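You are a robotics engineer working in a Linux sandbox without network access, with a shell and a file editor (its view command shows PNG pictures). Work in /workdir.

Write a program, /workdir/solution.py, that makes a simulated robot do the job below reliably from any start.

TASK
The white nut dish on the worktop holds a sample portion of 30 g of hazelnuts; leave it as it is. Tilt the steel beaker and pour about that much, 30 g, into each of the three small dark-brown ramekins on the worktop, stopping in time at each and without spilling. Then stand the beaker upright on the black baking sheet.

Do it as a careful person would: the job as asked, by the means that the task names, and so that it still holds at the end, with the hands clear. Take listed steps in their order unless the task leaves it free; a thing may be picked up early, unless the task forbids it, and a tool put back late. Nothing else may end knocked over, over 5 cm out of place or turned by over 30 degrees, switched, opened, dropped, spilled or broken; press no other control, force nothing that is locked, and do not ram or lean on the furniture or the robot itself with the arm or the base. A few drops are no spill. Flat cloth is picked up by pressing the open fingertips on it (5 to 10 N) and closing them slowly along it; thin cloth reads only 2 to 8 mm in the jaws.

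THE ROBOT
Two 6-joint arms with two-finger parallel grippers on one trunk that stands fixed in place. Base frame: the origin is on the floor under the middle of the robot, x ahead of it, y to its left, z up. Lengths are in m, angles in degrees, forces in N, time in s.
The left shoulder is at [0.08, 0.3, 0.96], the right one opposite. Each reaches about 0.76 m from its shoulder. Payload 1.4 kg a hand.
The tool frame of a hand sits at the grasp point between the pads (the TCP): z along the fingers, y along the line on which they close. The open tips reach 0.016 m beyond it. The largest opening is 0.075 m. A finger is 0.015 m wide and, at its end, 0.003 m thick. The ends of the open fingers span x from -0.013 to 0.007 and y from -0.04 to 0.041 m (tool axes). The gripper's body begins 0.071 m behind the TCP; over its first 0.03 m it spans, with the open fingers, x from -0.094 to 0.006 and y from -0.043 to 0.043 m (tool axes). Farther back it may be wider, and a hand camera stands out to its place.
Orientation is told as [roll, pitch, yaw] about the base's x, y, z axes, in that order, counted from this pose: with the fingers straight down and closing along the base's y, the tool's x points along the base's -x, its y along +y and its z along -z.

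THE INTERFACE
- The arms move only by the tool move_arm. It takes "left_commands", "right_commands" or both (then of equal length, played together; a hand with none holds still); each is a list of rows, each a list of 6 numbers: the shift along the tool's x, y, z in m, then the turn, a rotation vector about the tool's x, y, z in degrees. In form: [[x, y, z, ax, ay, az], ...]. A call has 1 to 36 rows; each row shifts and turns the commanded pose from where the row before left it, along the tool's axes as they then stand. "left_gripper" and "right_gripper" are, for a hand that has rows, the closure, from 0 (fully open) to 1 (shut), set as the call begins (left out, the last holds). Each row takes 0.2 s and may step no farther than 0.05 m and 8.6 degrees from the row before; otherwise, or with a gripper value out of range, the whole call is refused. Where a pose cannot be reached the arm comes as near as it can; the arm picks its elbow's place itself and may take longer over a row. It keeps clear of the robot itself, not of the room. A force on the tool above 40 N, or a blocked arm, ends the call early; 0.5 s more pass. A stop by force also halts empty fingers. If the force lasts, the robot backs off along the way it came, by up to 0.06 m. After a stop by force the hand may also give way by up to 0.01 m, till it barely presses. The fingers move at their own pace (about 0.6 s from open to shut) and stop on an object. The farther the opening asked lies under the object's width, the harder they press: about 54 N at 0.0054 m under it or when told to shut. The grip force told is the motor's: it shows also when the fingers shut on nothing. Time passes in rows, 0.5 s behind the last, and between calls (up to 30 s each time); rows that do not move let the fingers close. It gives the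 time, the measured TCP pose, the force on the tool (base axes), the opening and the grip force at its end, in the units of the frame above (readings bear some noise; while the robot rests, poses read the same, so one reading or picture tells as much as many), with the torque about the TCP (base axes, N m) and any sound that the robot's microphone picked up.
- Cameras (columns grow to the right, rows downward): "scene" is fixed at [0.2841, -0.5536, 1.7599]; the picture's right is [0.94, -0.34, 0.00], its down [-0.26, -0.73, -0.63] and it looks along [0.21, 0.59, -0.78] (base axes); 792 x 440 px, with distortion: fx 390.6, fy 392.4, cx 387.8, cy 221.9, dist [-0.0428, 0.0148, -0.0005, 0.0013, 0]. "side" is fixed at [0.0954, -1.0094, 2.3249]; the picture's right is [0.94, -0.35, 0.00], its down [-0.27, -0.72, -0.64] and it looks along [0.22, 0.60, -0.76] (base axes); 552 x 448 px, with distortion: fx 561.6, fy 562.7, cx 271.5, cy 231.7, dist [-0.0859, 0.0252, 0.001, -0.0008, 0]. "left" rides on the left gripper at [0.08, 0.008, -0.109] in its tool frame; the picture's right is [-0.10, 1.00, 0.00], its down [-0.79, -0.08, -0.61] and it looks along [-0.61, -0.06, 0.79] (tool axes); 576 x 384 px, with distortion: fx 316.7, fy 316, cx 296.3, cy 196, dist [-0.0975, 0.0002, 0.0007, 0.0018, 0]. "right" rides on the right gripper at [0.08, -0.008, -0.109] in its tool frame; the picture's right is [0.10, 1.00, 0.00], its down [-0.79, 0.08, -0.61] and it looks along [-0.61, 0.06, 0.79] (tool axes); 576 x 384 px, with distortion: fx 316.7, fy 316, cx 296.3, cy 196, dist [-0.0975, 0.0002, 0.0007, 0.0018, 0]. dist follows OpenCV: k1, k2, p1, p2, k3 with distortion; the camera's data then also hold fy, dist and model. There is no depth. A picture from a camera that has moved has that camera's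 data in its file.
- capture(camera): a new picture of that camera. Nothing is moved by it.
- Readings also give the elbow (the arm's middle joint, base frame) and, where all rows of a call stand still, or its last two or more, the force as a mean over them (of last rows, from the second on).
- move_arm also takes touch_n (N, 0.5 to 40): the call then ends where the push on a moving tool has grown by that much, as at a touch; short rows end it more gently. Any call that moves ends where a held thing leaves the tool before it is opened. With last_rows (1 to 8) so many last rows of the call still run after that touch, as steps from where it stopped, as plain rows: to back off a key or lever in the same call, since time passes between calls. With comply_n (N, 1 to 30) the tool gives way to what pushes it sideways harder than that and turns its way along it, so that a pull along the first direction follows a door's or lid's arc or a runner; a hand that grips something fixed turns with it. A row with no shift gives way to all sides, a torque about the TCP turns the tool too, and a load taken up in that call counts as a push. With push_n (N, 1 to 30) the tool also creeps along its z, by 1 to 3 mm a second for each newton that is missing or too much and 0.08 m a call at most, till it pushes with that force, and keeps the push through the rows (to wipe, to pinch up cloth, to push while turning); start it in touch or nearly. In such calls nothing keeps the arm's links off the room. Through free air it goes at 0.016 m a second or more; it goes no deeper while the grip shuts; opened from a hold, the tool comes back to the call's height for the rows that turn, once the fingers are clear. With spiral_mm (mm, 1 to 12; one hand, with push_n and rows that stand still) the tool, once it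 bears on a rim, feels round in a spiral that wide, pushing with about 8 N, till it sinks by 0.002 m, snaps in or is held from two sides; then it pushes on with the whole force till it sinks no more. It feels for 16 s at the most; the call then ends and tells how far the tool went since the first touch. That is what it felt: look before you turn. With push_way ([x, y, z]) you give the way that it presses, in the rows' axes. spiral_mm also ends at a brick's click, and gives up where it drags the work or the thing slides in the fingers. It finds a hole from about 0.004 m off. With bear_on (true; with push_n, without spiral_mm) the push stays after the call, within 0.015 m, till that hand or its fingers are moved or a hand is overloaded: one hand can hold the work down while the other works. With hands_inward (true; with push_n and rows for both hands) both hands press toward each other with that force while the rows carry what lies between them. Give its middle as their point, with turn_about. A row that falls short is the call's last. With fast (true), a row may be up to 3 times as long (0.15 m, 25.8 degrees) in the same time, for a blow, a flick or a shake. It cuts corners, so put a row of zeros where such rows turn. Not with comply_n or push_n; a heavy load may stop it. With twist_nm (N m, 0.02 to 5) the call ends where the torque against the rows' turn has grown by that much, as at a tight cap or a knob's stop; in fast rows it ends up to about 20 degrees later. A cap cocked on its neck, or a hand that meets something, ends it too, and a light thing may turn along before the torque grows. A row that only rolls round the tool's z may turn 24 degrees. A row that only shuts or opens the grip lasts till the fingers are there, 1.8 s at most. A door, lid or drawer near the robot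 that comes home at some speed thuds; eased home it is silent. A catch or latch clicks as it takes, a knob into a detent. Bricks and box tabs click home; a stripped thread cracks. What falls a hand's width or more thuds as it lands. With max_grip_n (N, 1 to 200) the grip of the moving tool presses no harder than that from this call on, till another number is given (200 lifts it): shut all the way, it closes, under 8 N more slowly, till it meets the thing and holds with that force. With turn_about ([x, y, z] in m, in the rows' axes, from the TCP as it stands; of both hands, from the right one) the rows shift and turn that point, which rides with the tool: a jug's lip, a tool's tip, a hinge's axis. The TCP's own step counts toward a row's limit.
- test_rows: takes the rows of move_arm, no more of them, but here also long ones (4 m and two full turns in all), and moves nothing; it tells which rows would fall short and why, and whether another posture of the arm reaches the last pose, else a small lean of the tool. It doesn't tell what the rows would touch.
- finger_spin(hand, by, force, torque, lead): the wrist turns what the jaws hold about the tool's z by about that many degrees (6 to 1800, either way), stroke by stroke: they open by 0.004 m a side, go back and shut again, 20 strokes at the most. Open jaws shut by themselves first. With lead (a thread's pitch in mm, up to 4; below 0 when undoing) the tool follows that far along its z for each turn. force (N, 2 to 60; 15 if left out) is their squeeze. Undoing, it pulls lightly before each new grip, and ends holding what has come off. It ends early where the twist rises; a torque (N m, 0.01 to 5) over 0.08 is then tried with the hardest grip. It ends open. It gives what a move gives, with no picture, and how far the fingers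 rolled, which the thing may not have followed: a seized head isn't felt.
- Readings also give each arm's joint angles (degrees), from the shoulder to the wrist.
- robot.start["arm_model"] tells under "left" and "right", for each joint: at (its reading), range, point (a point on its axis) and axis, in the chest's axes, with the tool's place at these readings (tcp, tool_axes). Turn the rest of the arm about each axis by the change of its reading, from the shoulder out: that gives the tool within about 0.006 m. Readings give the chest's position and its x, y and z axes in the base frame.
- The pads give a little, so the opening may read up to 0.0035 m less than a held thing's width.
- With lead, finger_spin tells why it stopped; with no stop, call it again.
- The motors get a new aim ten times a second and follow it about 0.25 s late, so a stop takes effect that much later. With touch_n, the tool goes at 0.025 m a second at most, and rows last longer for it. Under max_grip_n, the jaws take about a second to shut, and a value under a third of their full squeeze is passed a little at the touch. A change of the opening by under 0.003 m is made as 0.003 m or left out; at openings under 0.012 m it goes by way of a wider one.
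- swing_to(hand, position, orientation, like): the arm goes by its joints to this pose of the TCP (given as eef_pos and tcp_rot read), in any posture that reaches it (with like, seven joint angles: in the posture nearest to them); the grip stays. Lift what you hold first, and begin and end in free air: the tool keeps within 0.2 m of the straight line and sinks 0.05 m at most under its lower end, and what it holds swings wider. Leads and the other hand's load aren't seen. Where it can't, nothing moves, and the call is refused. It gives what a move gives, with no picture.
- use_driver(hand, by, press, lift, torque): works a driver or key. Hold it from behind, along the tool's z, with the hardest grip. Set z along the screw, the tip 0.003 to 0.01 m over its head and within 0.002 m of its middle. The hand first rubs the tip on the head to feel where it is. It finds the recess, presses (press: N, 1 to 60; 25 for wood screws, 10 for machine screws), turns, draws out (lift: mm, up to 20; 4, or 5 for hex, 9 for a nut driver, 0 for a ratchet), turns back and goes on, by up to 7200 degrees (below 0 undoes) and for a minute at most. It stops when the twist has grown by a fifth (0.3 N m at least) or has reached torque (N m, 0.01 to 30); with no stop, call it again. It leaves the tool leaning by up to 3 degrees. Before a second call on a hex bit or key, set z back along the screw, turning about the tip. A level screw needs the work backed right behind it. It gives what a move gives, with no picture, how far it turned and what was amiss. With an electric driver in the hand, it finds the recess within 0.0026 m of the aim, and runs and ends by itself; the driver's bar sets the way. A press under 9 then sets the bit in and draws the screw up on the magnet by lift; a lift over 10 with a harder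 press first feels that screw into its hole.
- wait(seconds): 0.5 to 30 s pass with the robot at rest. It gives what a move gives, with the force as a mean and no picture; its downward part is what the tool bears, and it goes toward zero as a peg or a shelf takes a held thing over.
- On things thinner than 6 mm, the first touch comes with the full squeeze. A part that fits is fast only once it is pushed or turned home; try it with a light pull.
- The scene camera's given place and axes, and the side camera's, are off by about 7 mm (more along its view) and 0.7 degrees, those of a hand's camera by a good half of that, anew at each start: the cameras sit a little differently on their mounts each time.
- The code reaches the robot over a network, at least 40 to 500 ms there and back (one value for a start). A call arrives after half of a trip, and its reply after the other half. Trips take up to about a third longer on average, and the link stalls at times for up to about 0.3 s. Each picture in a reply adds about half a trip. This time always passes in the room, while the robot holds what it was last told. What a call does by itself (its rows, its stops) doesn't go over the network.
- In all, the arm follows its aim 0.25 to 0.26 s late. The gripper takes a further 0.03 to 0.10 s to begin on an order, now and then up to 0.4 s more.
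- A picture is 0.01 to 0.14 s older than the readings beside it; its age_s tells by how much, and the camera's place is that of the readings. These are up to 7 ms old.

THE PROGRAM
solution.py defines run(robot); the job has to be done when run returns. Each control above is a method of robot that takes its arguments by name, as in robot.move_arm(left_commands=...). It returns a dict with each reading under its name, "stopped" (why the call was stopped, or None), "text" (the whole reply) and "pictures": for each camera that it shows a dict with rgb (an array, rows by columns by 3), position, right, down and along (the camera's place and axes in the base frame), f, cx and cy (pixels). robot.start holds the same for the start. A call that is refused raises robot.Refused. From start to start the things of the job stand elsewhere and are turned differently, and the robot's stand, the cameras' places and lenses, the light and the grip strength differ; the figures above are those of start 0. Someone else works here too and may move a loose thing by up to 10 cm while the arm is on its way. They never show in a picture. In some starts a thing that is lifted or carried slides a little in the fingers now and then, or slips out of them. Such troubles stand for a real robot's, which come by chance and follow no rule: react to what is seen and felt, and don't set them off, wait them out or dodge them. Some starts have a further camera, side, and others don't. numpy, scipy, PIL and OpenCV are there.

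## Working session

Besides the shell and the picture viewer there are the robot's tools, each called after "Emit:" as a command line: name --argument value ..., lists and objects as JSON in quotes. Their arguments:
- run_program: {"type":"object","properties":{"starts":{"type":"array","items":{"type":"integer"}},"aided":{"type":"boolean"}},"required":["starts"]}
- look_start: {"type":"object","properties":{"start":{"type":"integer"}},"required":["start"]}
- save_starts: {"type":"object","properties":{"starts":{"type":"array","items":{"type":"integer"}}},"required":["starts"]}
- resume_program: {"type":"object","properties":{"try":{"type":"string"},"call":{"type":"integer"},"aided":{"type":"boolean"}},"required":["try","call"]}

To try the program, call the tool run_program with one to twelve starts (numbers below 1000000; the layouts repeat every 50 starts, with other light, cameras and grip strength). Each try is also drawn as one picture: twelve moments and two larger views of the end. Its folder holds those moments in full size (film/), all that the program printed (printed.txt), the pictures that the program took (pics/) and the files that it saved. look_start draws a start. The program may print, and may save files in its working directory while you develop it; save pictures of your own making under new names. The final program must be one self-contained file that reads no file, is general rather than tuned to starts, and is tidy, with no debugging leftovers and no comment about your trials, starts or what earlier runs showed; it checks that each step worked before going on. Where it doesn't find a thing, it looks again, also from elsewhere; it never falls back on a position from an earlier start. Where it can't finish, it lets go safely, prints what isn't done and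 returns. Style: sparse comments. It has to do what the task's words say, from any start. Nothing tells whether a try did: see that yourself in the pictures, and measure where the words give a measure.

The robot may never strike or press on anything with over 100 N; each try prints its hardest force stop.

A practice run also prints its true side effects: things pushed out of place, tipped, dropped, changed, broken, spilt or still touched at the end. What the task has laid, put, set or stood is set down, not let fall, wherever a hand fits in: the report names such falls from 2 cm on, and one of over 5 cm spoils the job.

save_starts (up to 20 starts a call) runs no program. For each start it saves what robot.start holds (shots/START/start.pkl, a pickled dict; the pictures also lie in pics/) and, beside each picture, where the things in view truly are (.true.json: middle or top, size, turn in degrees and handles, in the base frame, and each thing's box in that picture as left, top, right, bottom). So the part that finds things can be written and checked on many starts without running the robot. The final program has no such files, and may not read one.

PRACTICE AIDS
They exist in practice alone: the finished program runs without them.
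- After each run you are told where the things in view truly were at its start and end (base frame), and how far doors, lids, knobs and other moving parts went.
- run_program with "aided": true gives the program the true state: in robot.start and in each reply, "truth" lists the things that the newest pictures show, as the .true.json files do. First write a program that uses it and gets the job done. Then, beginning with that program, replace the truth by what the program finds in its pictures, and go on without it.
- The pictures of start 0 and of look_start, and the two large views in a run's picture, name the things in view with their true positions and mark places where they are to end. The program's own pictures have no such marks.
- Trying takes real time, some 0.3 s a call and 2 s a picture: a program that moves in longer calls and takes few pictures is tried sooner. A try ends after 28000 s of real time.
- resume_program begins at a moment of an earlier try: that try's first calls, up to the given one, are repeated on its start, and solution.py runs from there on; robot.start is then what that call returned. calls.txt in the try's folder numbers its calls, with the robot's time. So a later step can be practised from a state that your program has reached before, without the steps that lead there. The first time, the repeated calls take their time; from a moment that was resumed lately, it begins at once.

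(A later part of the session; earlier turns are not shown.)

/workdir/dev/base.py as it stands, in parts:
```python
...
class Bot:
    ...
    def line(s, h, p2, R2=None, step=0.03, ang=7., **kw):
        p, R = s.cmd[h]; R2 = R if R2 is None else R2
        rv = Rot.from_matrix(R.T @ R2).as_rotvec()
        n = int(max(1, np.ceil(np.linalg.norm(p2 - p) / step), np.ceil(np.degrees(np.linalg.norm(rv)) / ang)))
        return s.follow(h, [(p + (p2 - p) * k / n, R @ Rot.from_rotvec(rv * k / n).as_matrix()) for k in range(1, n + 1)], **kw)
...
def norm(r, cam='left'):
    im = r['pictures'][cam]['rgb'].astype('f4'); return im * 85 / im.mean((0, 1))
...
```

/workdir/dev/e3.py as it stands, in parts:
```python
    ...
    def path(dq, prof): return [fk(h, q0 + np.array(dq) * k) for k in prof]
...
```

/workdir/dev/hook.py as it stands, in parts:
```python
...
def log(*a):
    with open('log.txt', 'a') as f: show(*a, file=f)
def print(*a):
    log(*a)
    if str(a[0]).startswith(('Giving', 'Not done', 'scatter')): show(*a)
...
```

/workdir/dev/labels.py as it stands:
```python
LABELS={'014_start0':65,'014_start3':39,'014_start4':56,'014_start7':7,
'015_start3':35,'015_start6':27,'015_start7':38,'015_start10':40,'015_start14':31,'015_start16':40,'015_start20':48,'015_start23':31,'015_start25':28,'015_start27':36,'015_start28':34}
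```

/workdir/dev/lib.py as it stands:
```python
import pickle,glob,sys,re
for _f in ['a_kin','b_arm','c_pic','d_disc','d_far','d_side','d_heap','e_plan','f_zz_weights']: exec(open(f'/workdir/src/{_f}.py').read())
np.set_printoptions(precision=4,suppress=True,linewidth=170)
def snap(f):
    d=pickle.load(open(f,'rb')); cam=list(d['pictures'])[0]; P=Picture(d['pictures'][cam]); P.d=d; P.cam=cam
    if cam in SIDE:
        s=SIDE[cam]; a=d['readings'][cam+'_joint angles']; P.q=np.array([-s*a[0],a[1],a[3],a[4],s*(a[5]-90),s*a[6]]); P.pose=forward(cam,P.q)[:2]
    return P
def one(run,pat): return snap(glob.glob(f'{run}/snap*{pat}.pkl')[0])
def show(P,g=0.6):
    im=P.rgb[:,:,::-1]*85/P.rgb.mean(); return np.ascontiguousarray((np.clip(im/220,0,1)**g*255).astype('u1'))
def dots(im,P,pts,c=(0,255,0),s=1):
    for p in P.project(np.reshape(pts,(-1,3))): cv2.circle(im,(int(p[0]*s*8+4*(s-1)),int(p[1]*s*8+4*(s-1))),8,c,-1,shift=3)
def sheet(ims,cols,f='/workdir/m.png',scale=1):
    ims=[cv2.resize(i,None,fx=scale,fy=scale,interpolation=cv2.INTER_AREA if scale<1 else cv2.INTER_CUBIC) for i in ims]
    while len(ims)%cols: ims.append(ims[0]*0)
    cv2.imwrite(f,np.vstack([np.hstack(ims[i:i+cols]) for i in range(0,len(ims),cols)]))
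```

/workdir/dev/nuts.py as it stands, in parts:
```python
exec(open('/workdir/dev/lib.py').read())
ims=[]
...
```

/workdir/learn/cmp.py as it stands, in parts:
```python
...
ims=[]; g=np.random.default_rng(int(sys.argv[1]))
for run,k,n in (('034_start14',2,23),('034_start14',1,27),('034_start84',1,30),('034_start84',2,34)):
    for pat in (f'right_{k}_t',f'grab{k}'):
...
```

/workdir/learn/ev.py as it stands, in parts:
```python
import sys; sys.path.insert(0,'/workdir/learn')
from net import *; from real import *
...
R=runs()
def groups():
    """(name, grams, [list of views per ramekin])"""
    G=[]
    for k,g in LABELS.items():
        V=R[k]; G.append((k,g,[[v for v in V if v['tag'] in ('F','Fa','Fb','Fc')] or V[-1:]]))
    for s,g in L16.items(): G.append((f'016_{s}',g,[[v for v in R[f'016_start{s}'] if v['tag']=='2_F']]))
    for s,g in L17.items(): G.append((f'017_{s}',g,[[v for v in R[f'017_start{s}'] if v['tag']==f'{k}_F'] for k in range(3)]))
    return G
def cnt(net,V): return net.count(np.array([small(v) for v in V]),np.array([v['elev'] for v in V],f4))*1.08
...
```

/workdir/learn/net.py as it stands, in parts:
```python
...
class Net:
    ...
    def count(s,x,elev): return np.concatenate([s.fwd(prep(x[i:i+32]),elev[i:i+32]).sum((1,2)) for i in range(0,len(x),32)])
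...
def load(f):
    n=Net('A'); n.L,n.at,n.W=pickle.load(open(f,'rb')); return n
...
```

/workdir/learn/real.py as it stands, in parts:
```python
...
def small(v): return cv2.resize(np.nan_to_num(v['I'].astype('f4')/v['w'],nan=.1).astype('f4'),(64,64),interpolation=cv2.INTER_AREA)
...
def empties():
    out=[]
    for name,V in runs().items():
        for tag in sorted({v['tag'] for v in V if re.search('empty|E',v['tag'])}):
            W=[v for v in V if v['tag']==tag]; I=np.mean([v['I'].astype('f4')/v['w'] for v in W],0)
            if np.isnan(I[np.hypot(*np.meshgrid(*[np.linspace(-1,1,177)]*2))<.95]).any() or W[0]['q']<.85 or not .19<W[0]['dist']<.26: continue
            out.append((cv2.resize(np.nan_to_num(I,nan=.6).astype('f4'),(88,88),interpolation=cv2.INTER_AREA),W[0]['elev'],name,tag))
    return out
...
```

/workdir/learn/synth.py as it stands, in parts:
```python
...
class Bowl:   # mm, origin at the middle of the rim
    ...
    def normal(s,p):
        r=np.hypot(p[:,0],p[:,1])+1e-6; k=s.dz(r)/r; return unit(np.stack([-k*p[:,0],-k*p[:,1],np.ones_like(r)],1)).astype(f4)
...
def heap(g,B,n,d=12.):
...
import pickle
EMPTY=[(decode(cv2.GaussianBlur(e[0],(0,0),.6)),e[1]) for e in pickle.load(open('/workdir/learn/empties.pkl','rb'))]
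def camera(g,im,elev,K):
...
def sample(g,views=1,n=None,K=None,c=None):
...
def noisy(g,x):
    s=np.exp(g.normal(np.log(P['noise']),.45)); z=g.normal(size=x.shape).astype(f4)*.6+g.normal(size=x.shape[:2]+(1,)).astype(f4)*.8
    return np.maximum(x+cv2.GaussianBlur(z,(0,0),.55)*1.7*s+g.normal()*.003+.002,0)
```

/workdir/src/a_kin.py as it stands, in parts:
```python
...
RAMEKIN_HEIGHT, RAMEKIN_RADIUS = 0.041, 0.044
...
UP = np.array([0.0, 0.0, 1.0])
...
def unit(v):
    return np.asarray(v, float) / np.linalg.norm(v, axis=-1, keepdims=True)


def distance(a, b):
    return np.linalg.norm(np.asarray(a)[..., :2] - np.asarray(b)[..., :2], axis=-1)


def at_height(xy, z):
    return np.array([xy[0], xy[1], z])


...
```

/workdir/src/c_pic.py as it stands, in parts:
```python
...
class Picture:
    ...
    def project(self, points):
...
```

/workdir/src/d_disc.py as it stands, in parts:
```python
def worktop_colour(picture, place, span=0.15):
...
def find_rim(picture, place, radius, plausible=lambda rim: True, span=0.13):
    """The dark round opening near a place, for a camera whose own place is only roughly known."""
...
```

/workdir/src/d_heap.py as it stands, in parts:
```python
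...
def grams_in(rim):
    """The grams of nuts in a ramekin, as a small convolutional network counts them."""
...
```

View /workdir/m.png

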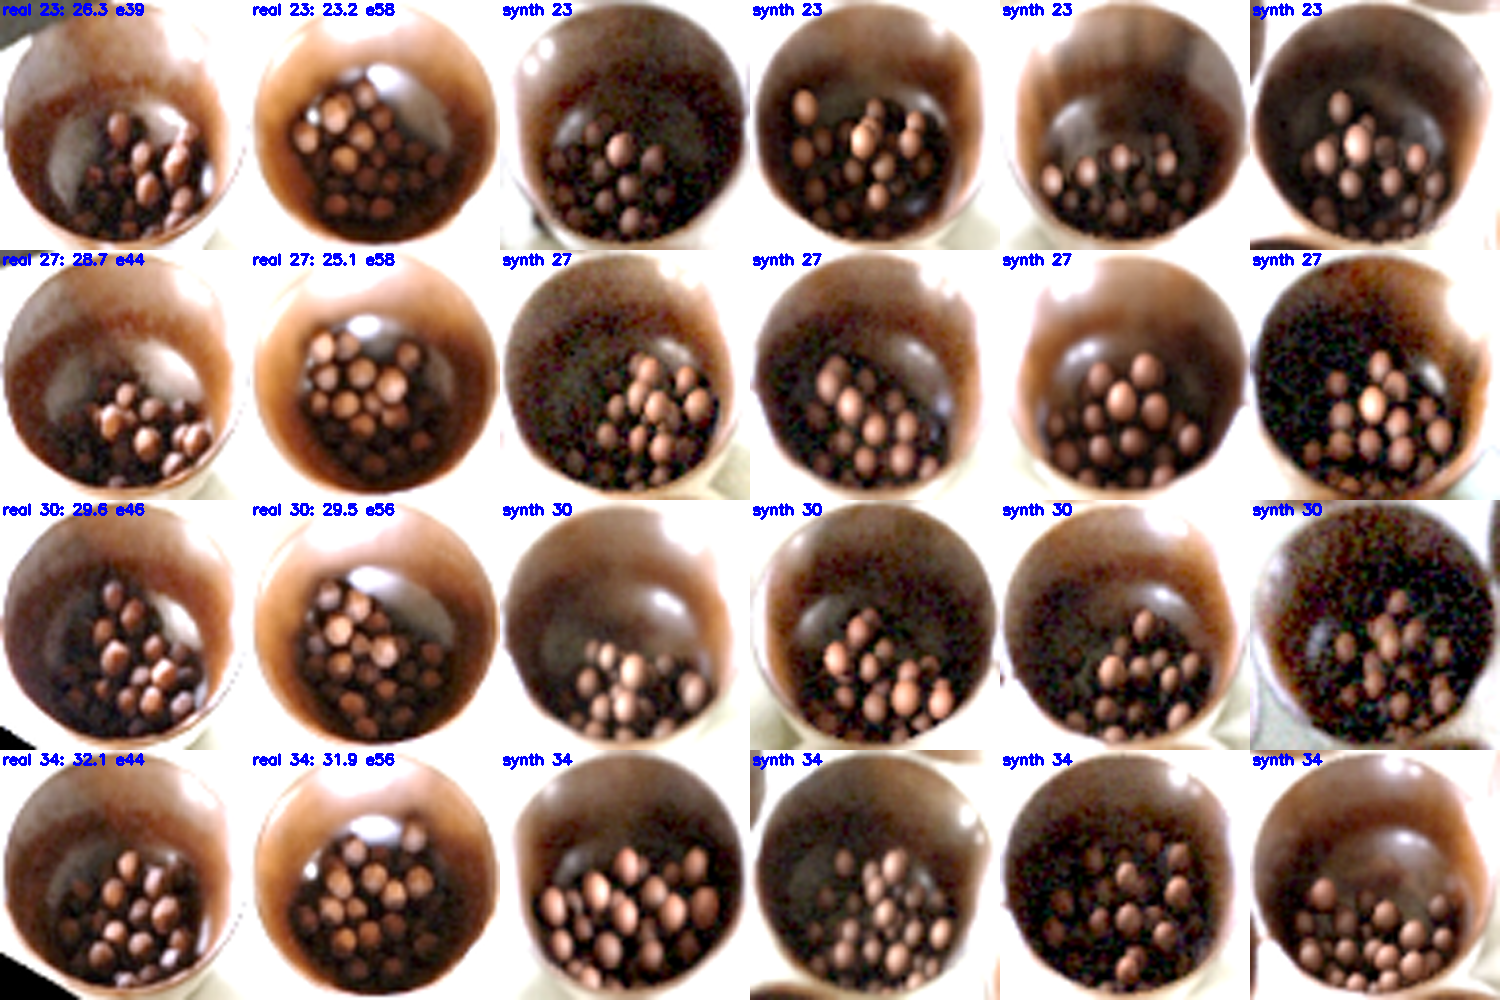

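```bash
cd /workdir; cat > /tmp/v.py <<'E'
import sys; sys.path.insert(0,'/workdir/learn')
from ev import *
ims=[]
V=[(v['elev'],k,g,v) for k,g,parts in groups() if len(parts)==1 for v in [max(parts[0],key=lambda v:v['elev'])]]
for e,k,g,v in sorted(V,key=lambda a:a[2]):
    I=np.nan_to_num(v['I'].astype('f4')/v['w']); i=cv2.resize(np.ascontiguousarray((np.clip(I[...,::-1]/.55,0,1)**.6*255).astype('u1')),(250,250),interpolation=cv2.INTER_CUBIC)
    cv2.putText(i,'%s %dg n%d e%.0f'%(k[1:3]+k[-3:],g,round(g/.92),e),(2,14),0,.5,(255,0,0),2); ims.append(i)
while len(ims)%6: ims.append(ims[0]*0)
cv2.imwrite('/workdir/m.png',np.vstack([np.hstack(ims[i:i+6]) for i in range(0,len(ims),6)]))
E=pickle.load(open('/workdir/learn/empties.pkl','rb')); print(len(E),np.histogram([e[1] for e in E],range(35,75,5)))
E
python /tmp/v.py; python dev/elev.py | head -16
```

```text
111 (array([ 0, 10, 87,  2,  0, 12,  0]), array([35, 40, 45, 50, 55, 60, 65, 70]))
114
86 28
now right [38. 40. 43. 46. 46. 46.]
now left [36. 46. 46. 46. 46. 46.]
now left [36. 43. 46. 46. 46. 46.]
held right (0.6, -0.22) 60 [36. 38. 42. 47. 52. 52.] [46.5136 32.      0.     90.    ]
held right (0.6, -0.22) 69 [42. 44. 50. 54. 59. 59.] [53.9494 33.      0.     90.    ]
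held right (0.66, -0.3) 60 [38. 41. 45. 50. 56. 56.] [49.615 31.     0.    90.   ]
held right (0.66, -0.3) 69 [46. 47. 51. 57. 63. 63.] [ 56.7007  32.     -10.      90.    ]
held left (0.6, -0.22) 60 [35. 45. 50. 52. 52. 52.] [52.0011 40.      0.     90.    ]
held left (0.6, -0.22) 69 [40. 53. 58. 59. 59. 59.] [59.3735 40.      0.     90.    ]
held left (0.66, -0.3) 60 [38. 48. 52. 56. 56. 56.] [56.0729 40.      0.     90.    ]
held left (0.66, -0.3) 69 [44. 55. 61. 63. 63. 63.] [63.2484 40.      0.     90.    ]
held left (0.6, -0.22) 60 [35. 42. 45. 52. 52. 52.] [52.0011 40.      0.     90.    ]
held left (0.6, -0.22) 69 [40. 48. 52. 59. 59. 59.] [59.3735 40.      0.     90.    ]
held left (0.66, -0.3) 60 [38. 44. 47. 55. 56. 56.] [54.778 38.     0.    90.   ]
```

View /workdir/m.png

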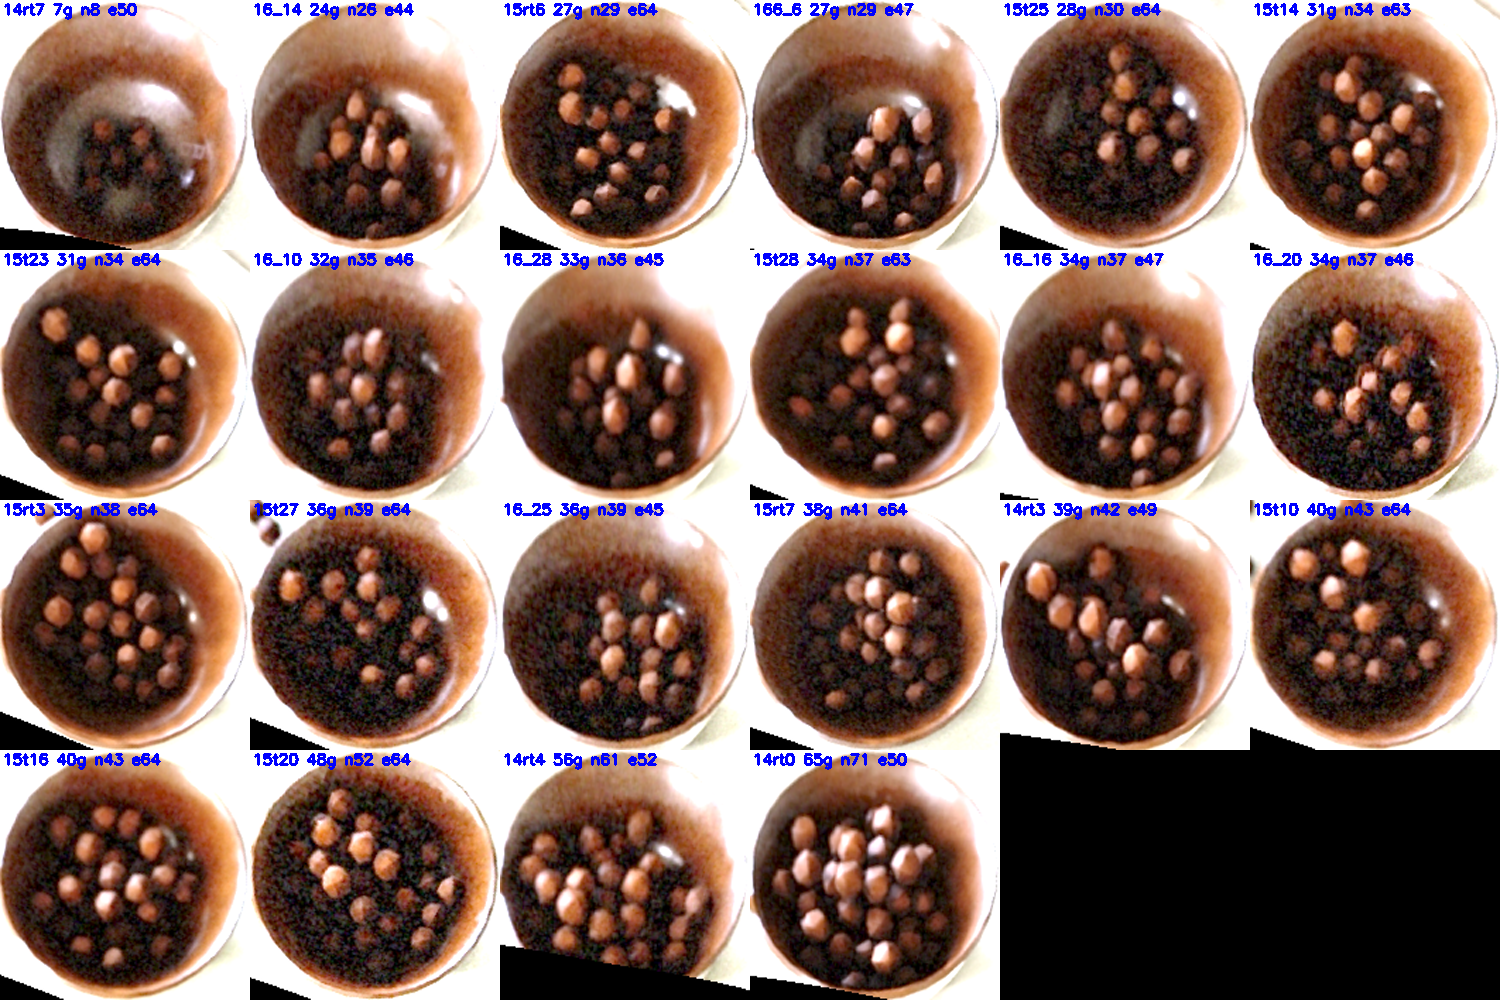

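```bash
cd /workdir; cat > /tmp/v.py <<'E'
import sys; sys.path.insert(0,'/workdir/learn')
from ev import *
net=load('/workdir/learn/b.pkl'); rows=[]
for k,g in LABELS.items():
    if not k.startswith('015'): continue
    V=R[k]; out=[]
    for t in ('F','Fa','Fb','Fc'):
        W=[v for v in V if v['tag']==t]
        if W: out.append((cnt(net,W).mean()*1.16/g,W[0]['elev'],W[0]['dist'],len(W),cnt(net,W).std()))
    print(k,g,' '.join('%.2f(e%.0f d%.2f n%d s%.1f)'%o for o in out))
    if len(out)==4: rows.append([o[0] for o in out])
rows=np.array(rows); print(rows.mean(0),rows.std(0,ddof=1),rows.mean(1).std(ddof=1)); print(np.corrcoef(rows.T).round(2))
E
python /tmp/v.py; cd learn; python - <<'E'
import time; from synth import *
g=np.random.default_rng(0); t=time.time()
for _ in range(50): sample(g,2)
print((time.time()-t)/100)
t=time.time()
for _ in range(50): heap(g,Bowl(g),30)
print((time.time()-t)/50)
E
df -h /workdir | tail -1; free -m
```

```text
015_start3 35 0.91(e48 d0.22 n2 s0.4) 1.05(e45 d0.22 n2 s0.2) 0.97(e48 d0.22 n2 s0.3) 1.04(e64 d0.23 n2 s0.1)
015_start6 27 1.16(e48 d0.22 n2 s0.3) 1.27(e46 d0.22 n2 s0.6) 1.10(e49 d0.21 n2 s0.1) 1.14(e64 d0.22 n2 s0.3)
015_start7 38 1.06(e48 d0.22 n2 s1.0) 1.08(e47 d0.23 n2 s0.7) 1.04(e50 d0.22 n2 s0.2) 1.03(e64 d0.23 n2 s0.5)
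015_start10 40 0.90(e47 d0.22 n2 s0.9) 0.93(e47 d0.21 n2 s0.3) 0.90(e47 d0.23 n2 s0.9) 0.94(e64 d0.22 n2 s1.2)
015_start14 31 1.08(e45 d0.22 n2 s0.2) 1.06(e44 d0.21 n2 s0.2) 1.15(e48 d0.22 n2 s0.2) 1.19(e63 d0.22 n2 s0.4)
015_start16 40 1.02(e47 d0.22 n2 s0.5) 1.02(e46 d0.23 n2 s0.2) 0.98(e49 d0.22 n2 s0.1) 1.07(e64 d0.23 n2 s0.5)
015_start20 48 0.97(e48 d0.23 n2 s1.2) 0.93(e47 d0.22 n2 s0.5) 0.95(e49 d0.22 n2 s0.2) 0.98(e64 d0.22 n2 s0.5)
015_start23 31 0.90(e47 d0.22 n2 s0.2) 0.89(e46 d0.21 n2 s0.5) 0.97(e48 d0.21 n2 s0.1) 0.89(e64 d0.21 n2 s0.4)
015_start25 28 0.96(e47 d0.22 n2 s0.4) 0.90(e48 d0.22 n2 s0.5) 0.97(e48 d0.23 n2 s0.9) 0.99(e64 d0.23 n2 s0.2)
015_start27 36 0.98(e48 d0.22 n2 s1.4) 1.02(e46 d0.22 n2 s0.8) 0.98(e47 d0.22 n2 s1.0) 0.85(e64 d0.22 n2 s0.0)
015_start28 34 1.02(e45 d0.22 n2 s0.5) 1.08(e45 d0.23 n2 s2.1) 1.12(e47 d0.22 n2 s0.4) 1.11(e63 d0.23 n2 s0.5)
[0.99574256 1.020369   1.0128919  1.022277  ] [0.08372666 0.10755108 0.07869571 0.1042556 ] 0.08403941
[[1.   0.85 0.8  0.71]
 [0.85 1.   0.7  0.64]
 [0.8  0.7  1.   0.78]
 [0.71 0.64 0.78 1.  ]]
0.036020772457122804
0.004907231330871582
/dev/vda        252G   13G   70G  15% /
               total        used        free      shared  buff/cache   available
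Mem:            3984         424        3101          13         720        3560
Swap:              0           0           0
```

```bash
cd /workdir; cat > /tmp/v.py <<'E'
import sys; sys.path.insert(0,'/workdir/learn')
from ev import *
net=load('/workdir/learn/b.pkl'); rows=[]
u,v=np.meshgrid(*[np.linspace(-1,1,64)]*2); low=(np.hypot(u,v-.3)<.5); wall=(np.hypot(u,v)<.9)&(v<-.5)
def feats(vw):
    x=small(vw); g=x.mean(-1); hp=g-cv2.GaussianBlur(g,(0,0),.8); c=x[...,1]-x[...,2]; hc=c-cv2.GaussianBlur(c,(0,0),1)
    r=cv2.GaussianBlur(x[...,0],(0,0),1); d=cv2.GaussianBlur(g,(0,0),1.5)
    return [np.log(np.median(np.abs(hc[low]))),np.log(np.percentile(r[low],97)),np.log(np.percentile(d[low],10)+.003),np.log(np.median(g[wall])),np.log(vw['w'].mean()),np.log(np.percentile(r[low],40))]
for name,g,parts in groups():
    if not 20<g<120: continue
    tot=sum(cnt(net,p).mean() for p in parts)*1.16; F=np.mean([feats(v) for p in parts for v in p],0); s=int(re.findall(r'\d+$',name)[0]); rows.append([s,g/len(parts),len(parts),tot/g,*F])
rows=np.array(sorted(rows)); np.set_printoptions(precision=2,suppress=True,linewidth=170); print(rows)
y=np.log(rows[:,3]); print(y.std(),[np.corrcoef(y,rows[:,k])[0,1].round(2) for k in (1,4,5,6,7,8,9)])
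import itertools
res=[]
for n in (1,2,3):
  for S in itertools.combinations((1,4,5,6,7,8,9),n):
    e=[]
    X=np.c_[np.ones(len(y)),rows[:,S]]
    for s in set(rows[:,0]):
        m=rows[:,0]==s; w=np.linalg.lstsq(X[~m],y[~m],rcond=None)[0]; e+=list(y[m]-X[m]@w)
    res.append((np.std(e).round(4),S,np.linalg.lstsq(X,y,rcond=None)[0]))
for r in sorted(res,key=lambda r:r[0])[:8]: print(r)
E
python /tmp/v.py
```

```text
[[ 0.   65.    1.    0.9  -5.71 -0.66 -3.61 -2.02  4.74 -2.45]
 [ 3.   35.    1.    0.99 -5.91 -1.14 -4.12 -1.88  4.86 -2.99]
 [ 3.   39.    1.    0.83 -5.92 -0.85 -4.15 -1.89  4.81 -3.04]
 [ 4.   56.    1.    0.87 -5.42 -0.76 -3.62 -1.72  4.77 -2.43]
 [ 6.   27.    1.    1.05 -5.81 -0.96 -3.9  -1.6   4.84 -2.92]
 [ 6.   27.    1.    1.17 -5.77 -1.18 -3.91 -1.79  4.8  -2.96]
 [ 6.   28.67  3.    1.09 -5.94 -0.99 -3.93 -1.77  4.85 -3.  ]
 [ 7.   38.    1.    1.05 -5.76 -0.95 -4.01 -1.85  4.81 -3.15]
 [10.   30.67  3.    0.97 -5.84 -0.95 -4.03 -1.9   4.93 -3.15]
 [10.   32.    1.    0.95 -5.73 -1.23 -3.92 -1.8   4.86 -2.99]
 [10.   40.    1.    0.92 -5.73 -1.13 -3.96 -1.99  4.86 -2.97]
 [14.   24.    1.    1.07 -5.68 -1.   -3.88 -1.32  4.93 -2.67]
 [14.   24.67  3.    1.05 -5.7  -0.93 -3.87 -1.55  5.03 -2.55]
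 [14.   31.    1.    1.12 -5.61 -0.86 -3.84 -1.59  4.96 -2.71]
 [16.   34.    1.    1.04 -5.66 -0.93 -3.9  -1.62  4.76 -2.71]
 [16.   35.    3.    1.07 -5.8  -0.87 -3.87 -1.78  4.8  -2.73]
 [16.   40.    1.    1.02 -5.84 -0.89 -4.17 -1.83  4.7  -2.99]
 [20.   34.    1.    0.89 -5.42 -0.9  -3.91 -1.65  4.66 -3.05]
 [20.   34.    3.    0.98 -5.56 -0.98 -3.85 -1.84  4.75 -3.05]
 [20.   48.    1.    0.96 -5.46 -0.96 -3.9  -1.98  4.67 -3.  ]
 [23.   31.    1.    0.91 -5.88 -1.02 -4.07 -1.74  4.79 -2.94]
 [25.   24.33  3.    0.99 -5.71 -1.14 -3.97 -1.91  4.93 -3.04]
 [25.   28.    1.    0.96 -5.74 -1.18 -4.08 -1.94  4.91 -3.27]
 [25.   36.    1.    0.97 -5.41 -0.89 -3.83 -1.72  4.83 -2.7 ]
 [27.   36.    1.    0.96 -5.58 -1.26 -4.01 -1.77  4.6  -3.22]
 [28.   28.67  3.    1.   -6.09 -0.77 -4.27 -1.75  4.68 -3.07]
 [28.   33.    1.    0.84 -6.01 -0.85 -4.24 -1.55  4.58 -3.16]
 [28.   34.    1.    1.08 -6.04 -1.06 -4.1  -1.77  4.62 -3.11]
 [32.   24.33  3.    1.04 -5.75 -1.1  -3.83 -1.72  5.06 -2.85]
 [38.   35.33  3.    1.05 -6.1  -0.93 -4.1  -2.13  4.89 -3.09]]
0.08153756410367954 [np.float64(-0.49), np.float64(-0.17), np.float64(-0.22), np.float64(0.08), np.float64(0.19), np.float64(0.35), np.float64(0.07)]
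(np.float64(0.0705), (1, 4, 6), array([ 0.41, -0.01, -0.19,  0.33]))
(np.float64(0.0736), (1, 9), array([ 0.49, -0.01,  0.11]))
(np.float64(0.074), (1, 6), array([ 0.85, -0.01,  0.17]))
(np.float64(0.0742), (1, 4, 9), array([ 0.18, -0.01, -0.06,  0.12]))
(np.float64(0.0747), (1, 7, 9), array([ 0.47, -0.01, -0.15,  0.17]))
(np.float64(0.076), (1, 6, 9), array([ 0.8 , -0.01,  0.12,  0.04]))
(np.float64(0.0761), (1, 8, 9), array([ 0.32, -0.01,  0.03,  0.1 ]))
(np.float64(0.0769), (1,), array([ 0.14, -0.  ]))
```

```bash
cd /workdir/learn; cat > dem.py <<'E'
"""heaps by position-based dynamics (mm, s); the pour runs along +x"""
import os; os.environ['OPENBLAS_NUM_THREADS']='1'
import numpy as np, sys, pickle, time
f4=np.float32
def heaps(g,S,N=56,mw=(.25,.5),mp=(.3,.7),d=12.):
    R=41.3;D=36.;r0=16.;p=2.75
    t=np.arange(0,41.3,.05); z=-D+D*(np.maximum(t-r0,0)/(R-r0))**p; k=np.gradient(z,t); c=1/np.hypot(1,k)
    pr=np.r_[t,np.full(900,R)]; pz=np.r_[z,np.arange(900)*.1+.1]; nr=np.r_[-k*c,-np.ones(900)]; nz=np.r_[c,np.zeros(900)]
    from scipy.spatial import cKDTree
    GR,GZ=np.meshgrid(np.arange(0,45,.1),np.arange(-40,60,.1),indexing='ij'); _,i=cKDTree(np.c_[pr,pz]).query(np.c_[GR.ravel(),GZ.ravel()])
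    TAB=np.stack([nr[i],nz[i],nr[i]*pr[i]+nz[i]*pz[i]],0).astype(f4)
    MW=np.repeat(g.uniform(*mw,S),N).astype(f4); MP=np.repeat(g.uniform(*mp,S),N).astype(f4); DD=np.repeat(d*(1+g.normal(size=S)*.006),N).astype(f4)
    X=np.zeros((3,S*N),f4); V=X.copy(); n=np.zeros(S,int); dt=f4(.002); aim=g.normal(size=(S,2))*[7,5]+[4,0]; big=g.uniform(2.5,7,S); out=[]; iu=np.triu(np.ones((N,N),bool),1)
    while (n<N).mean()>.25:
        dose=np.minimum(1+g.poisson(big*g.gamma(2,.5,S)),np.minimum(N-n,18)); when=np.full(S*N,-1)
        for s in range(S):
            when[s*N+n[s]:s*N+n[s]+dose[s]]=np.arange(dose[s])*5
        on=(np.arange(N)<n[:,None]).ravel(); shift=aim+g.normal(size=(S,2))*[4,2.5]
        for step in range(when.max()+110):
            new=np.flatnonzero(when==step)
            if len(new):
                xy=shift[new//N]+g.normal(size=(len(new),2))*[8,8]; xy*=np.minimum(1,32/np.hypot(*xy.T))[:,None]; vx=g.uniform(50,300,len(new))
                X[:,new]=xy[:,0]-vx*.025,xy[:,1],np.full(len(new),8.); V[:,new]=vx,g.normal(size=len(new))*40,-g.uniform(750,950,len(new)); X[0,new]=np.clip(X[0,new],-30,30); on[new]=True
            if step%3==0 or len(new) and step%5==0:
                P=X.T.reshape(S,N,3); Q=(P*P).sum(-1); o=on.reshape(S,N); Q=np.where(o,Q,1e6); s,a,b=np.nonzero((Q[:,:,None]+Q[:,None]-2*P@P.transpose(0,2,1)<17**2)&iu); I0,J0=s*N+a,s*N+b; A=np.flatnonzero(on)
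            V[2,A]-=9810*dt; X0=X.copy(); X[:,A]+=V[:,A]*dt
            w=X[:,I0]-X[:,J0]; m=(w*w).sum(0)<12.6**2; I,J=I0[m],J0[m]; LP=np.zeros(len(I),f4); TP=np.zeros((3,len(I)),f4); LW=np.zeros(len(A),f4); TW=np.zeros((3,len(A)),f4); w0=X0[:,I]-X0[:,J]
            for it in range(6):
                w=X[:,I]-X[:,J]; L=np.sqrt((w*w).sum(0))+1e-6; u=w/L; ln=np.maximum(LP+.3*(DD[I]-L),0); rel=w-w0; tt=TP-.22*(rel-u*(rel*u).sum(0)); tt*=np.minimum(1,MP[I]*ln/(np.sqrt((tt*tt).sum(0))+1e-9))
                F=u*(ln-LP)+tt-TP; LP,TP=ln,tt
                for k in range(3): X[k]+=np.bincount(I,F[k],S*N)-np.bincount(J,F[k],S*N)
                x=X[:,A]; r=np.hypot(x[0],x[1])+1e-6; a,b,c=TAB[:,np.minimum(r*10+.5,449).astype(int)*1000+np.clip((x[2]+40)*10+.5,0,999).astype(int)]
                u=np.stack([a*x[0]/r,a*x[1]/r,b]); ln=np.maximum(LW+DD[A]/2-(a*r+b*x[2]-c),0); rel=x-X0[:,A]; tt=TW-(rel-u*(rel*u).sum(0)); tt*=np.minimum(1,MW[A]*ln/(np.sqrt((tt*tt).sum(0))+1e-9))
                X[:,A]=x+u*(ln-LW)+tt-TW; LW,TW=ln,tt
            V=(X-X0)/dt; sp=np.sqrt((V*V).sum(0)); V*=np.minimum(1,1200/(sp+1e-6)); V[2]=np.minimum(V[2],120); still=sp<5; X[:,still]=X0[:,still]
        n+=dose; P=X.T.reshape(S,N,3); fast=sp.reshape(S,N).max(1)
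        out+=[P[s,:n[s]].copy() for s in range(S) if dose[s] and fast[s]<150]
    return out
if __name__=='__main__':
    g=np.random.default_rng(int(sys.argv[1])); H=[]
    for _ in range(int(sys.argv[2])): H+=heaps(g,120)
    pickle.dump(H,open(f'heaps{sys.argv[1]}.pkl','wb')); print(len(H))
E
cat > /tmp/d.py <<'E'
import sys,time; sys.path.insert(0,'/workdir/learn')
from dem import *; import synth as Sy; from net import load
net=load('/workdir/learn/b.pkl'); g=np.random.default_rng(0)
def stats(name,H):
    H=[h for h in H if 26<=len(h)<=36][:60]; o=[Sy.sample(g,1,len(h),.4,h)[1][0] for h in H]; e=net.count(np.array([Sy.noisy(g,a[0]) for a in o]),np.array([a[1] for a in o],'f4'))/[len(h) for h in H]
    dm=[np.sort(np.linalg.norm(h[:,None]-h,axis=-1),1)[:,1].mean() for h in H]
    print(name,len(H),'n %.1f meanz %.2f top %.1f off %.1f nn %.2f | net ratio %.3f sd %.3f'%(np.mean([len(h) for h in H]),np.mean([h[:,2].mean() for h in H]),np.mean([h[:,2].max() for h in H]),np.mean([np.hypot(*h.mean(0)[:2]) for h in H]),np.mean(dm),e.mean(),e.std()),flush=True)
stats('old',[Sy.heap(g,Sy.Bowl(g),31) for _ in range(60)])
for mw,mp in ((.2,.3),(.4,.5),(.6,.8)):
    t=time.time(); H=heaps(g,30,38,(mw,mw),(mp,mp)); stats('%s %s %.0fs'%(mw,mp,time.time()-t),H)
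E
python /tmp/d.py
```

```text
old 60 n 31.0 meanz -23.11 top -9.1 off 4.4 nn 11.89 | net ratio 0.993 sd 0.067
0.2 0.3 6s 60 n 30.7 meanz -23.82 top -9.7 off 3.8 nn 11.96 | net ratio 0.969 sd 0.060
0.4 0.5 4s 52 n 30.1 meanz -21.73 top -3.7 off 7.3 nn 11.98 | net ratio 1.003 sd 0.103
0.6 0.8 4s 34 n 30.7 meanz -20.68 top -2.5 off 6.8 nn 12.02 | net ratio 1.060 sd 0.101
```

```bash
cd /workdir; cat > /tmp/v.py <<'E'
exec(open('/workdir/dev/lib.py').read())
ims=[]
for run,k,n in (('034_start14',2,23),('034_start14',1,27),('034_start84',1,30),('034_start84',2,34),('034_start14',0,0),('034_start84',0,0)):
    f=sorted(glob.glob(f'/workdir/runs/{run}/snap*grab{k}*'))[-1]; P=snap(f)
    g=sorted(glob.glob(f'/workdir/runs/{run}/snap*right_{k}_t*'))[-1]; e=np.array(snap(g).d['extra'])
    T=[t['centre'] for t in P.d['truth'] if t['name']=='ramekin']; e=at_height(min(T,key=lambda c:distance(c,e)),.961)
    r=find_rim(P,e,RAMEKIN_RADIUS); ray=unit(r.place-P.eye); right=unit(np.cross(ray,UP)); down=np.cross(ray,right)
    o=np.arange(-.05,.05,.0002); u,v=np.meshgrid(o,o); c=r.place-.027*UP; pts=c+u[...,None]*right+v[...,None]*down
    im=cv2.remap(P.rgb,P.project(pts).astype('f4'),None,cv2.INTER_CUBIC)/worktop_colour(P,r.place)
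    i=np.ascontiguousarray((np.clip(np.nan_to_num(im)[...,::-1]/.5,0,1)**.55*255).astype('u1'))
    for t in range(0,500,50): cv2.line(i,(t,0),(t,8),(255,0,0)); cv2.line(i,(0,t),(8,t),(255,0,0))
    cv2.putText(i,'%s n%d e%.0f est %.1f'%(run[-2:],n,np.degrees(np.arcsin(-ray[2])),grams_in(r)),(12,26),0,.6,(255,0,0),2); ims.append(i)
print([t for t in P.d['truth'] if t['name']=='ramekin'][0]); print([ (t['name']) for t in P.d['truth']])
sheet(ims,3)
E
python /tmp/v.py
```

```text
{'name': 'ramekin', 'centre': [0.474, -0.023, 0.941], 'size': [0.09, 0.086, 0.041], 'yaw': 69.0, 'tilt': 0, 'foot_top_z': [0.92, 0.961]}
['steel beaker', 'ramekin', 'ramekin', 'ramekin', 'small baking sheet', 'bowl cupboard drawer', 'nut dish']
```

View /workdir/m.png

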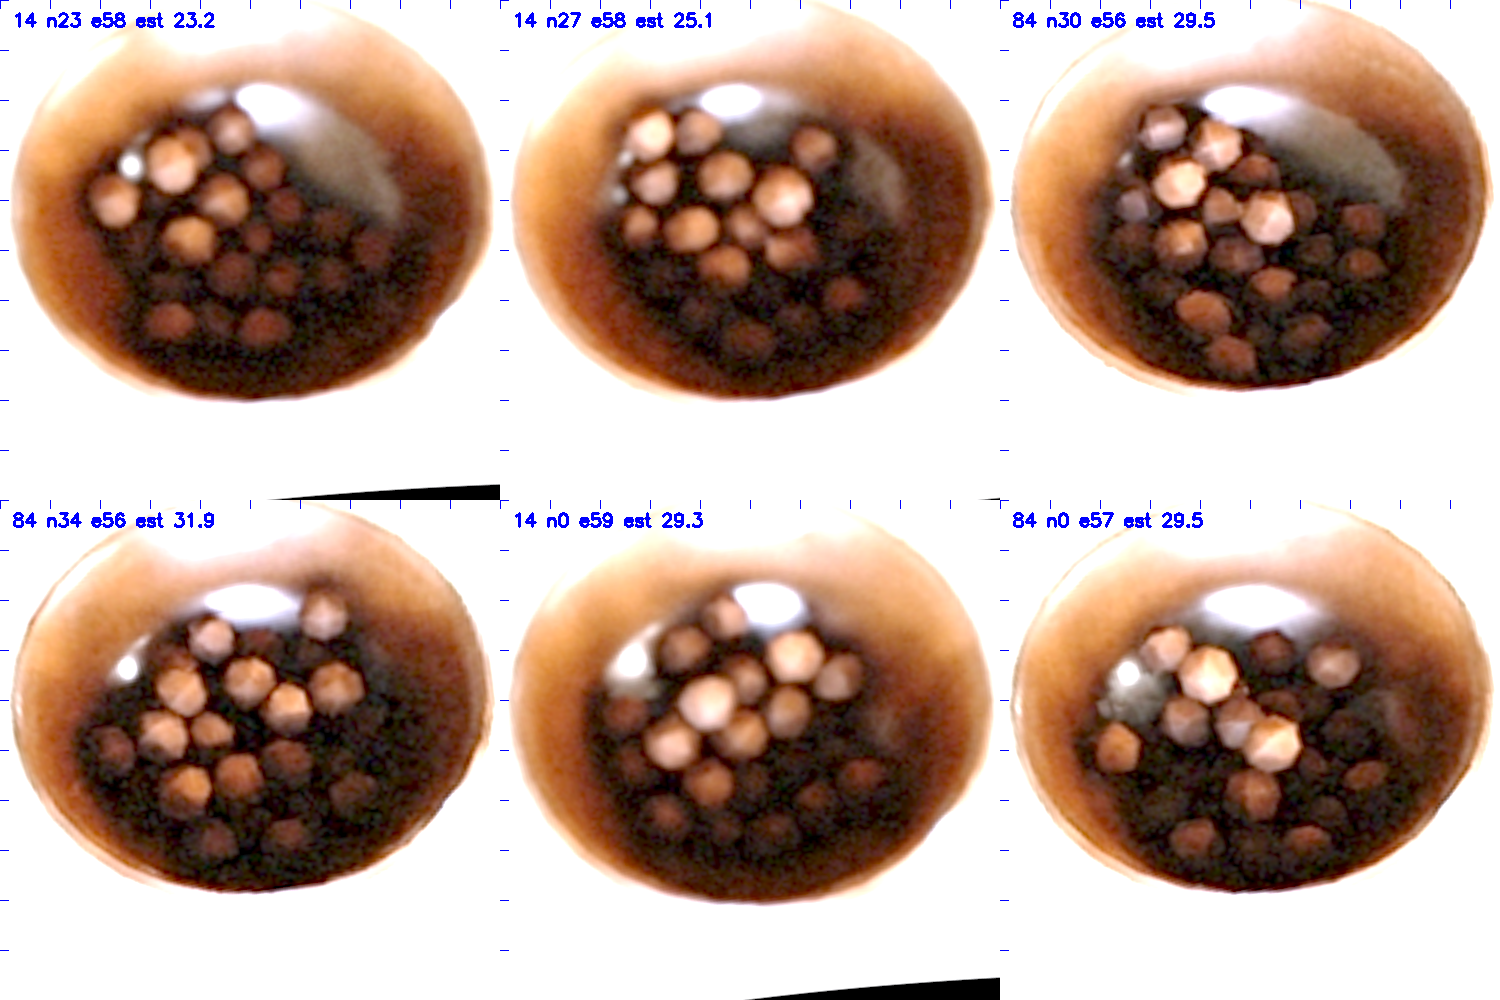

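```bash
cd /workdir; grep -h "^fill" runs/034_start14/log.txt runs/034_start84/log.txt runs/034_start85/log.txt runs/034_start36/log.txt runs/034_start122/log.txt | cut -c1-200; cat > /tmp/v.py <<'E'
exec(open('/workdir/dev/lib.py').read())
ims=[]
for run in ('034_start14','034_start84','034_start85','034_start36','034_start122','034_start3','034_start106','034_start86'):
  for k in range(3):
    best=None
    for f in sorted(glob.glob(f'/workdir/runs/{run}/snap*_{k}_t*'))[:12]:
        P=snap(f); r=find_rim(P,np.array(P.d['extra']),RAMEKIN_RADIUS)
        if r is None: continue
        g=grams_in(r)
        if g>18: break
        if g>9: best=P,r,g
    if best is None or len(ims)>=15: continue
    P,r,g=best; ray=unit((r.place-P.eye)*[1,1,0]); right=np.cross(ray,UP)
    o=np.arange(-.03,.03,.0002); u,v=np.meshgrid(o,o); c=r.place-.030*UP+.006*ray; pts=c+u[...,None]*right-v[...,None]*ray
    im=cv2.remap(cv2.GaussianBlur(P.rgb,(0,0),.8),P.project(pts).astype('f4'),None,cv2.INTER_CUBIC)/worktop_colour(P,r.place)
    i=np.ascontiguousarray((np.clip(np.nan_to_num(im)[...,::-1]/.22,0,1)**.7*255).astype('u1'))
    for t in range(0,300,50): cv2.line(i,(t,0),(t,8),(255,0,0)); cv2.line(i,(0,t),(8,t),(255,0,0))
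    cv2.putText(i,'%s %.1f'%(run[9:],g),(12,26),0,.6,(255,0,0),2); ims.append(i)
sheet(ims,5)
E
python /tmp/v.py
```

```text
fill 2 r c70 :0 83:0 85:0 87:0 89:1 91:4 18 87.9:22 86.5:25 24 87.3:25 88.1:26 88.9:23 89.7:23 90.5:25 91.3:26 92.1:29 o62.1 d50 a-3 sw0 oh1 (15, 23)
fill 0 r c101 :0 92.1:5 6 94:7 95.7:21 91.9:20 92.9:18 93.9:24 92.6:26 29 o62.1 d51 a-2 sw-2 oh5 (15, 23)
fill 1 r c131 :0 91.7:0 93.7:0 95.7:7 12 95.3:14 17 94.5:17 95.7:23 93.8:25 94.6:25 95.4:28 o62.1 d51 a-2 sw-2 oh5 (15, 23)
fill 2 r c65 :0 83:3 3 85:4 87:3 89:3 91:9 90.8:9 92.5:13 92:15 93.4:18 22 92.2:24 93:26 93.8:32 o66.6 d53 a2 sw-1 oh9 (15, 23)
fill 0 r c90 :0 91.9:0 93.9:9 93.7:19 91.2:22 90.3:20 91.1:20 92.1:24 91:25 91.8:29 o66.4 d52 a2 sw-1 oh9 (15, 23)
fill 1 r c117 :0 90.7:0 92.7:0 94.7:3 7 9 96.3:18 94.2:17 95.3:24 93.3:26 94.1:30 o65.4 d53 a4 sw-1 oh11 (15, 23)
fill 0 r c58 :0 83:0 85:0 87:0 89:4 8 11 88.8:10 90.4:12 91.8:16 91.2:23 89.2:22 90:24 90.8:24 91.6:25 92.4:30 o67.1 d51 a0 sw-1 oh6 (15, 23)
fill 1 r c91 :0 91.2:0 93.2:5 6 95:7 96.8:11 96.6:14 16 17 97.7:25 95.3:27 96.1:29 o67.0 d49 a0 sw-0 oh4 (10, 23)
fill 2 l c142 :0 88.5:0 90.5:1 92.5:1 94.5:4 19 90.7:19 91.7:25 89.9:27 o63.8 d50 a-0 sw-1 oh5 (15, 23)
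fill 1 r c40 :0 83:1 85:6 5 86.9:7 88.7:8 90.4:12 90.1:16 89.4:35 o63.2 d43 a3 sw-4 oh6 (15, 23)
fill 0 r c74 :0 84:0 86:1 88:2 90:7 16 88.4:20 87.3:22 88.1:24 27 25 88.9:24 89.7:29 o63.2 d43 a4 sw-4 oh6 (15, 20)
fill 2 l c133 :0 83:0 85:0 87:0 89:0 91:0 93:1 95:9 94.7:14 94.1:16 95.3:24 93.1:23 93.9:23 94.7:28 o66.4 d59 a-1 sw-3 oh14 (15, 23)
fill 1 r c48 :0 83:0 85:5 11 84.6:11 86.2:12 87.6:15 24 85:25 85.8:25 86.6:28 o65.9 d53 a0 sw-2 oh8 (15, 23)
fill 2 l c112 :0 83:0 85:0 87:0 89:0 91:1 93:0 95:11 94.1:11 95.6:11 97.2:14 18 96.2:24 94.6:26 27 95.4:31 o62.5 d53 a2 sw-1 oh9 (15, 23)
fill 0 l c133 :0 94.2:0 96.2:3 3 98.2:11 97.6:16 96.7:17 97.8:25 95.8:30 o62.2 d54 a3 sw-0 oh10 (15, 23)
```

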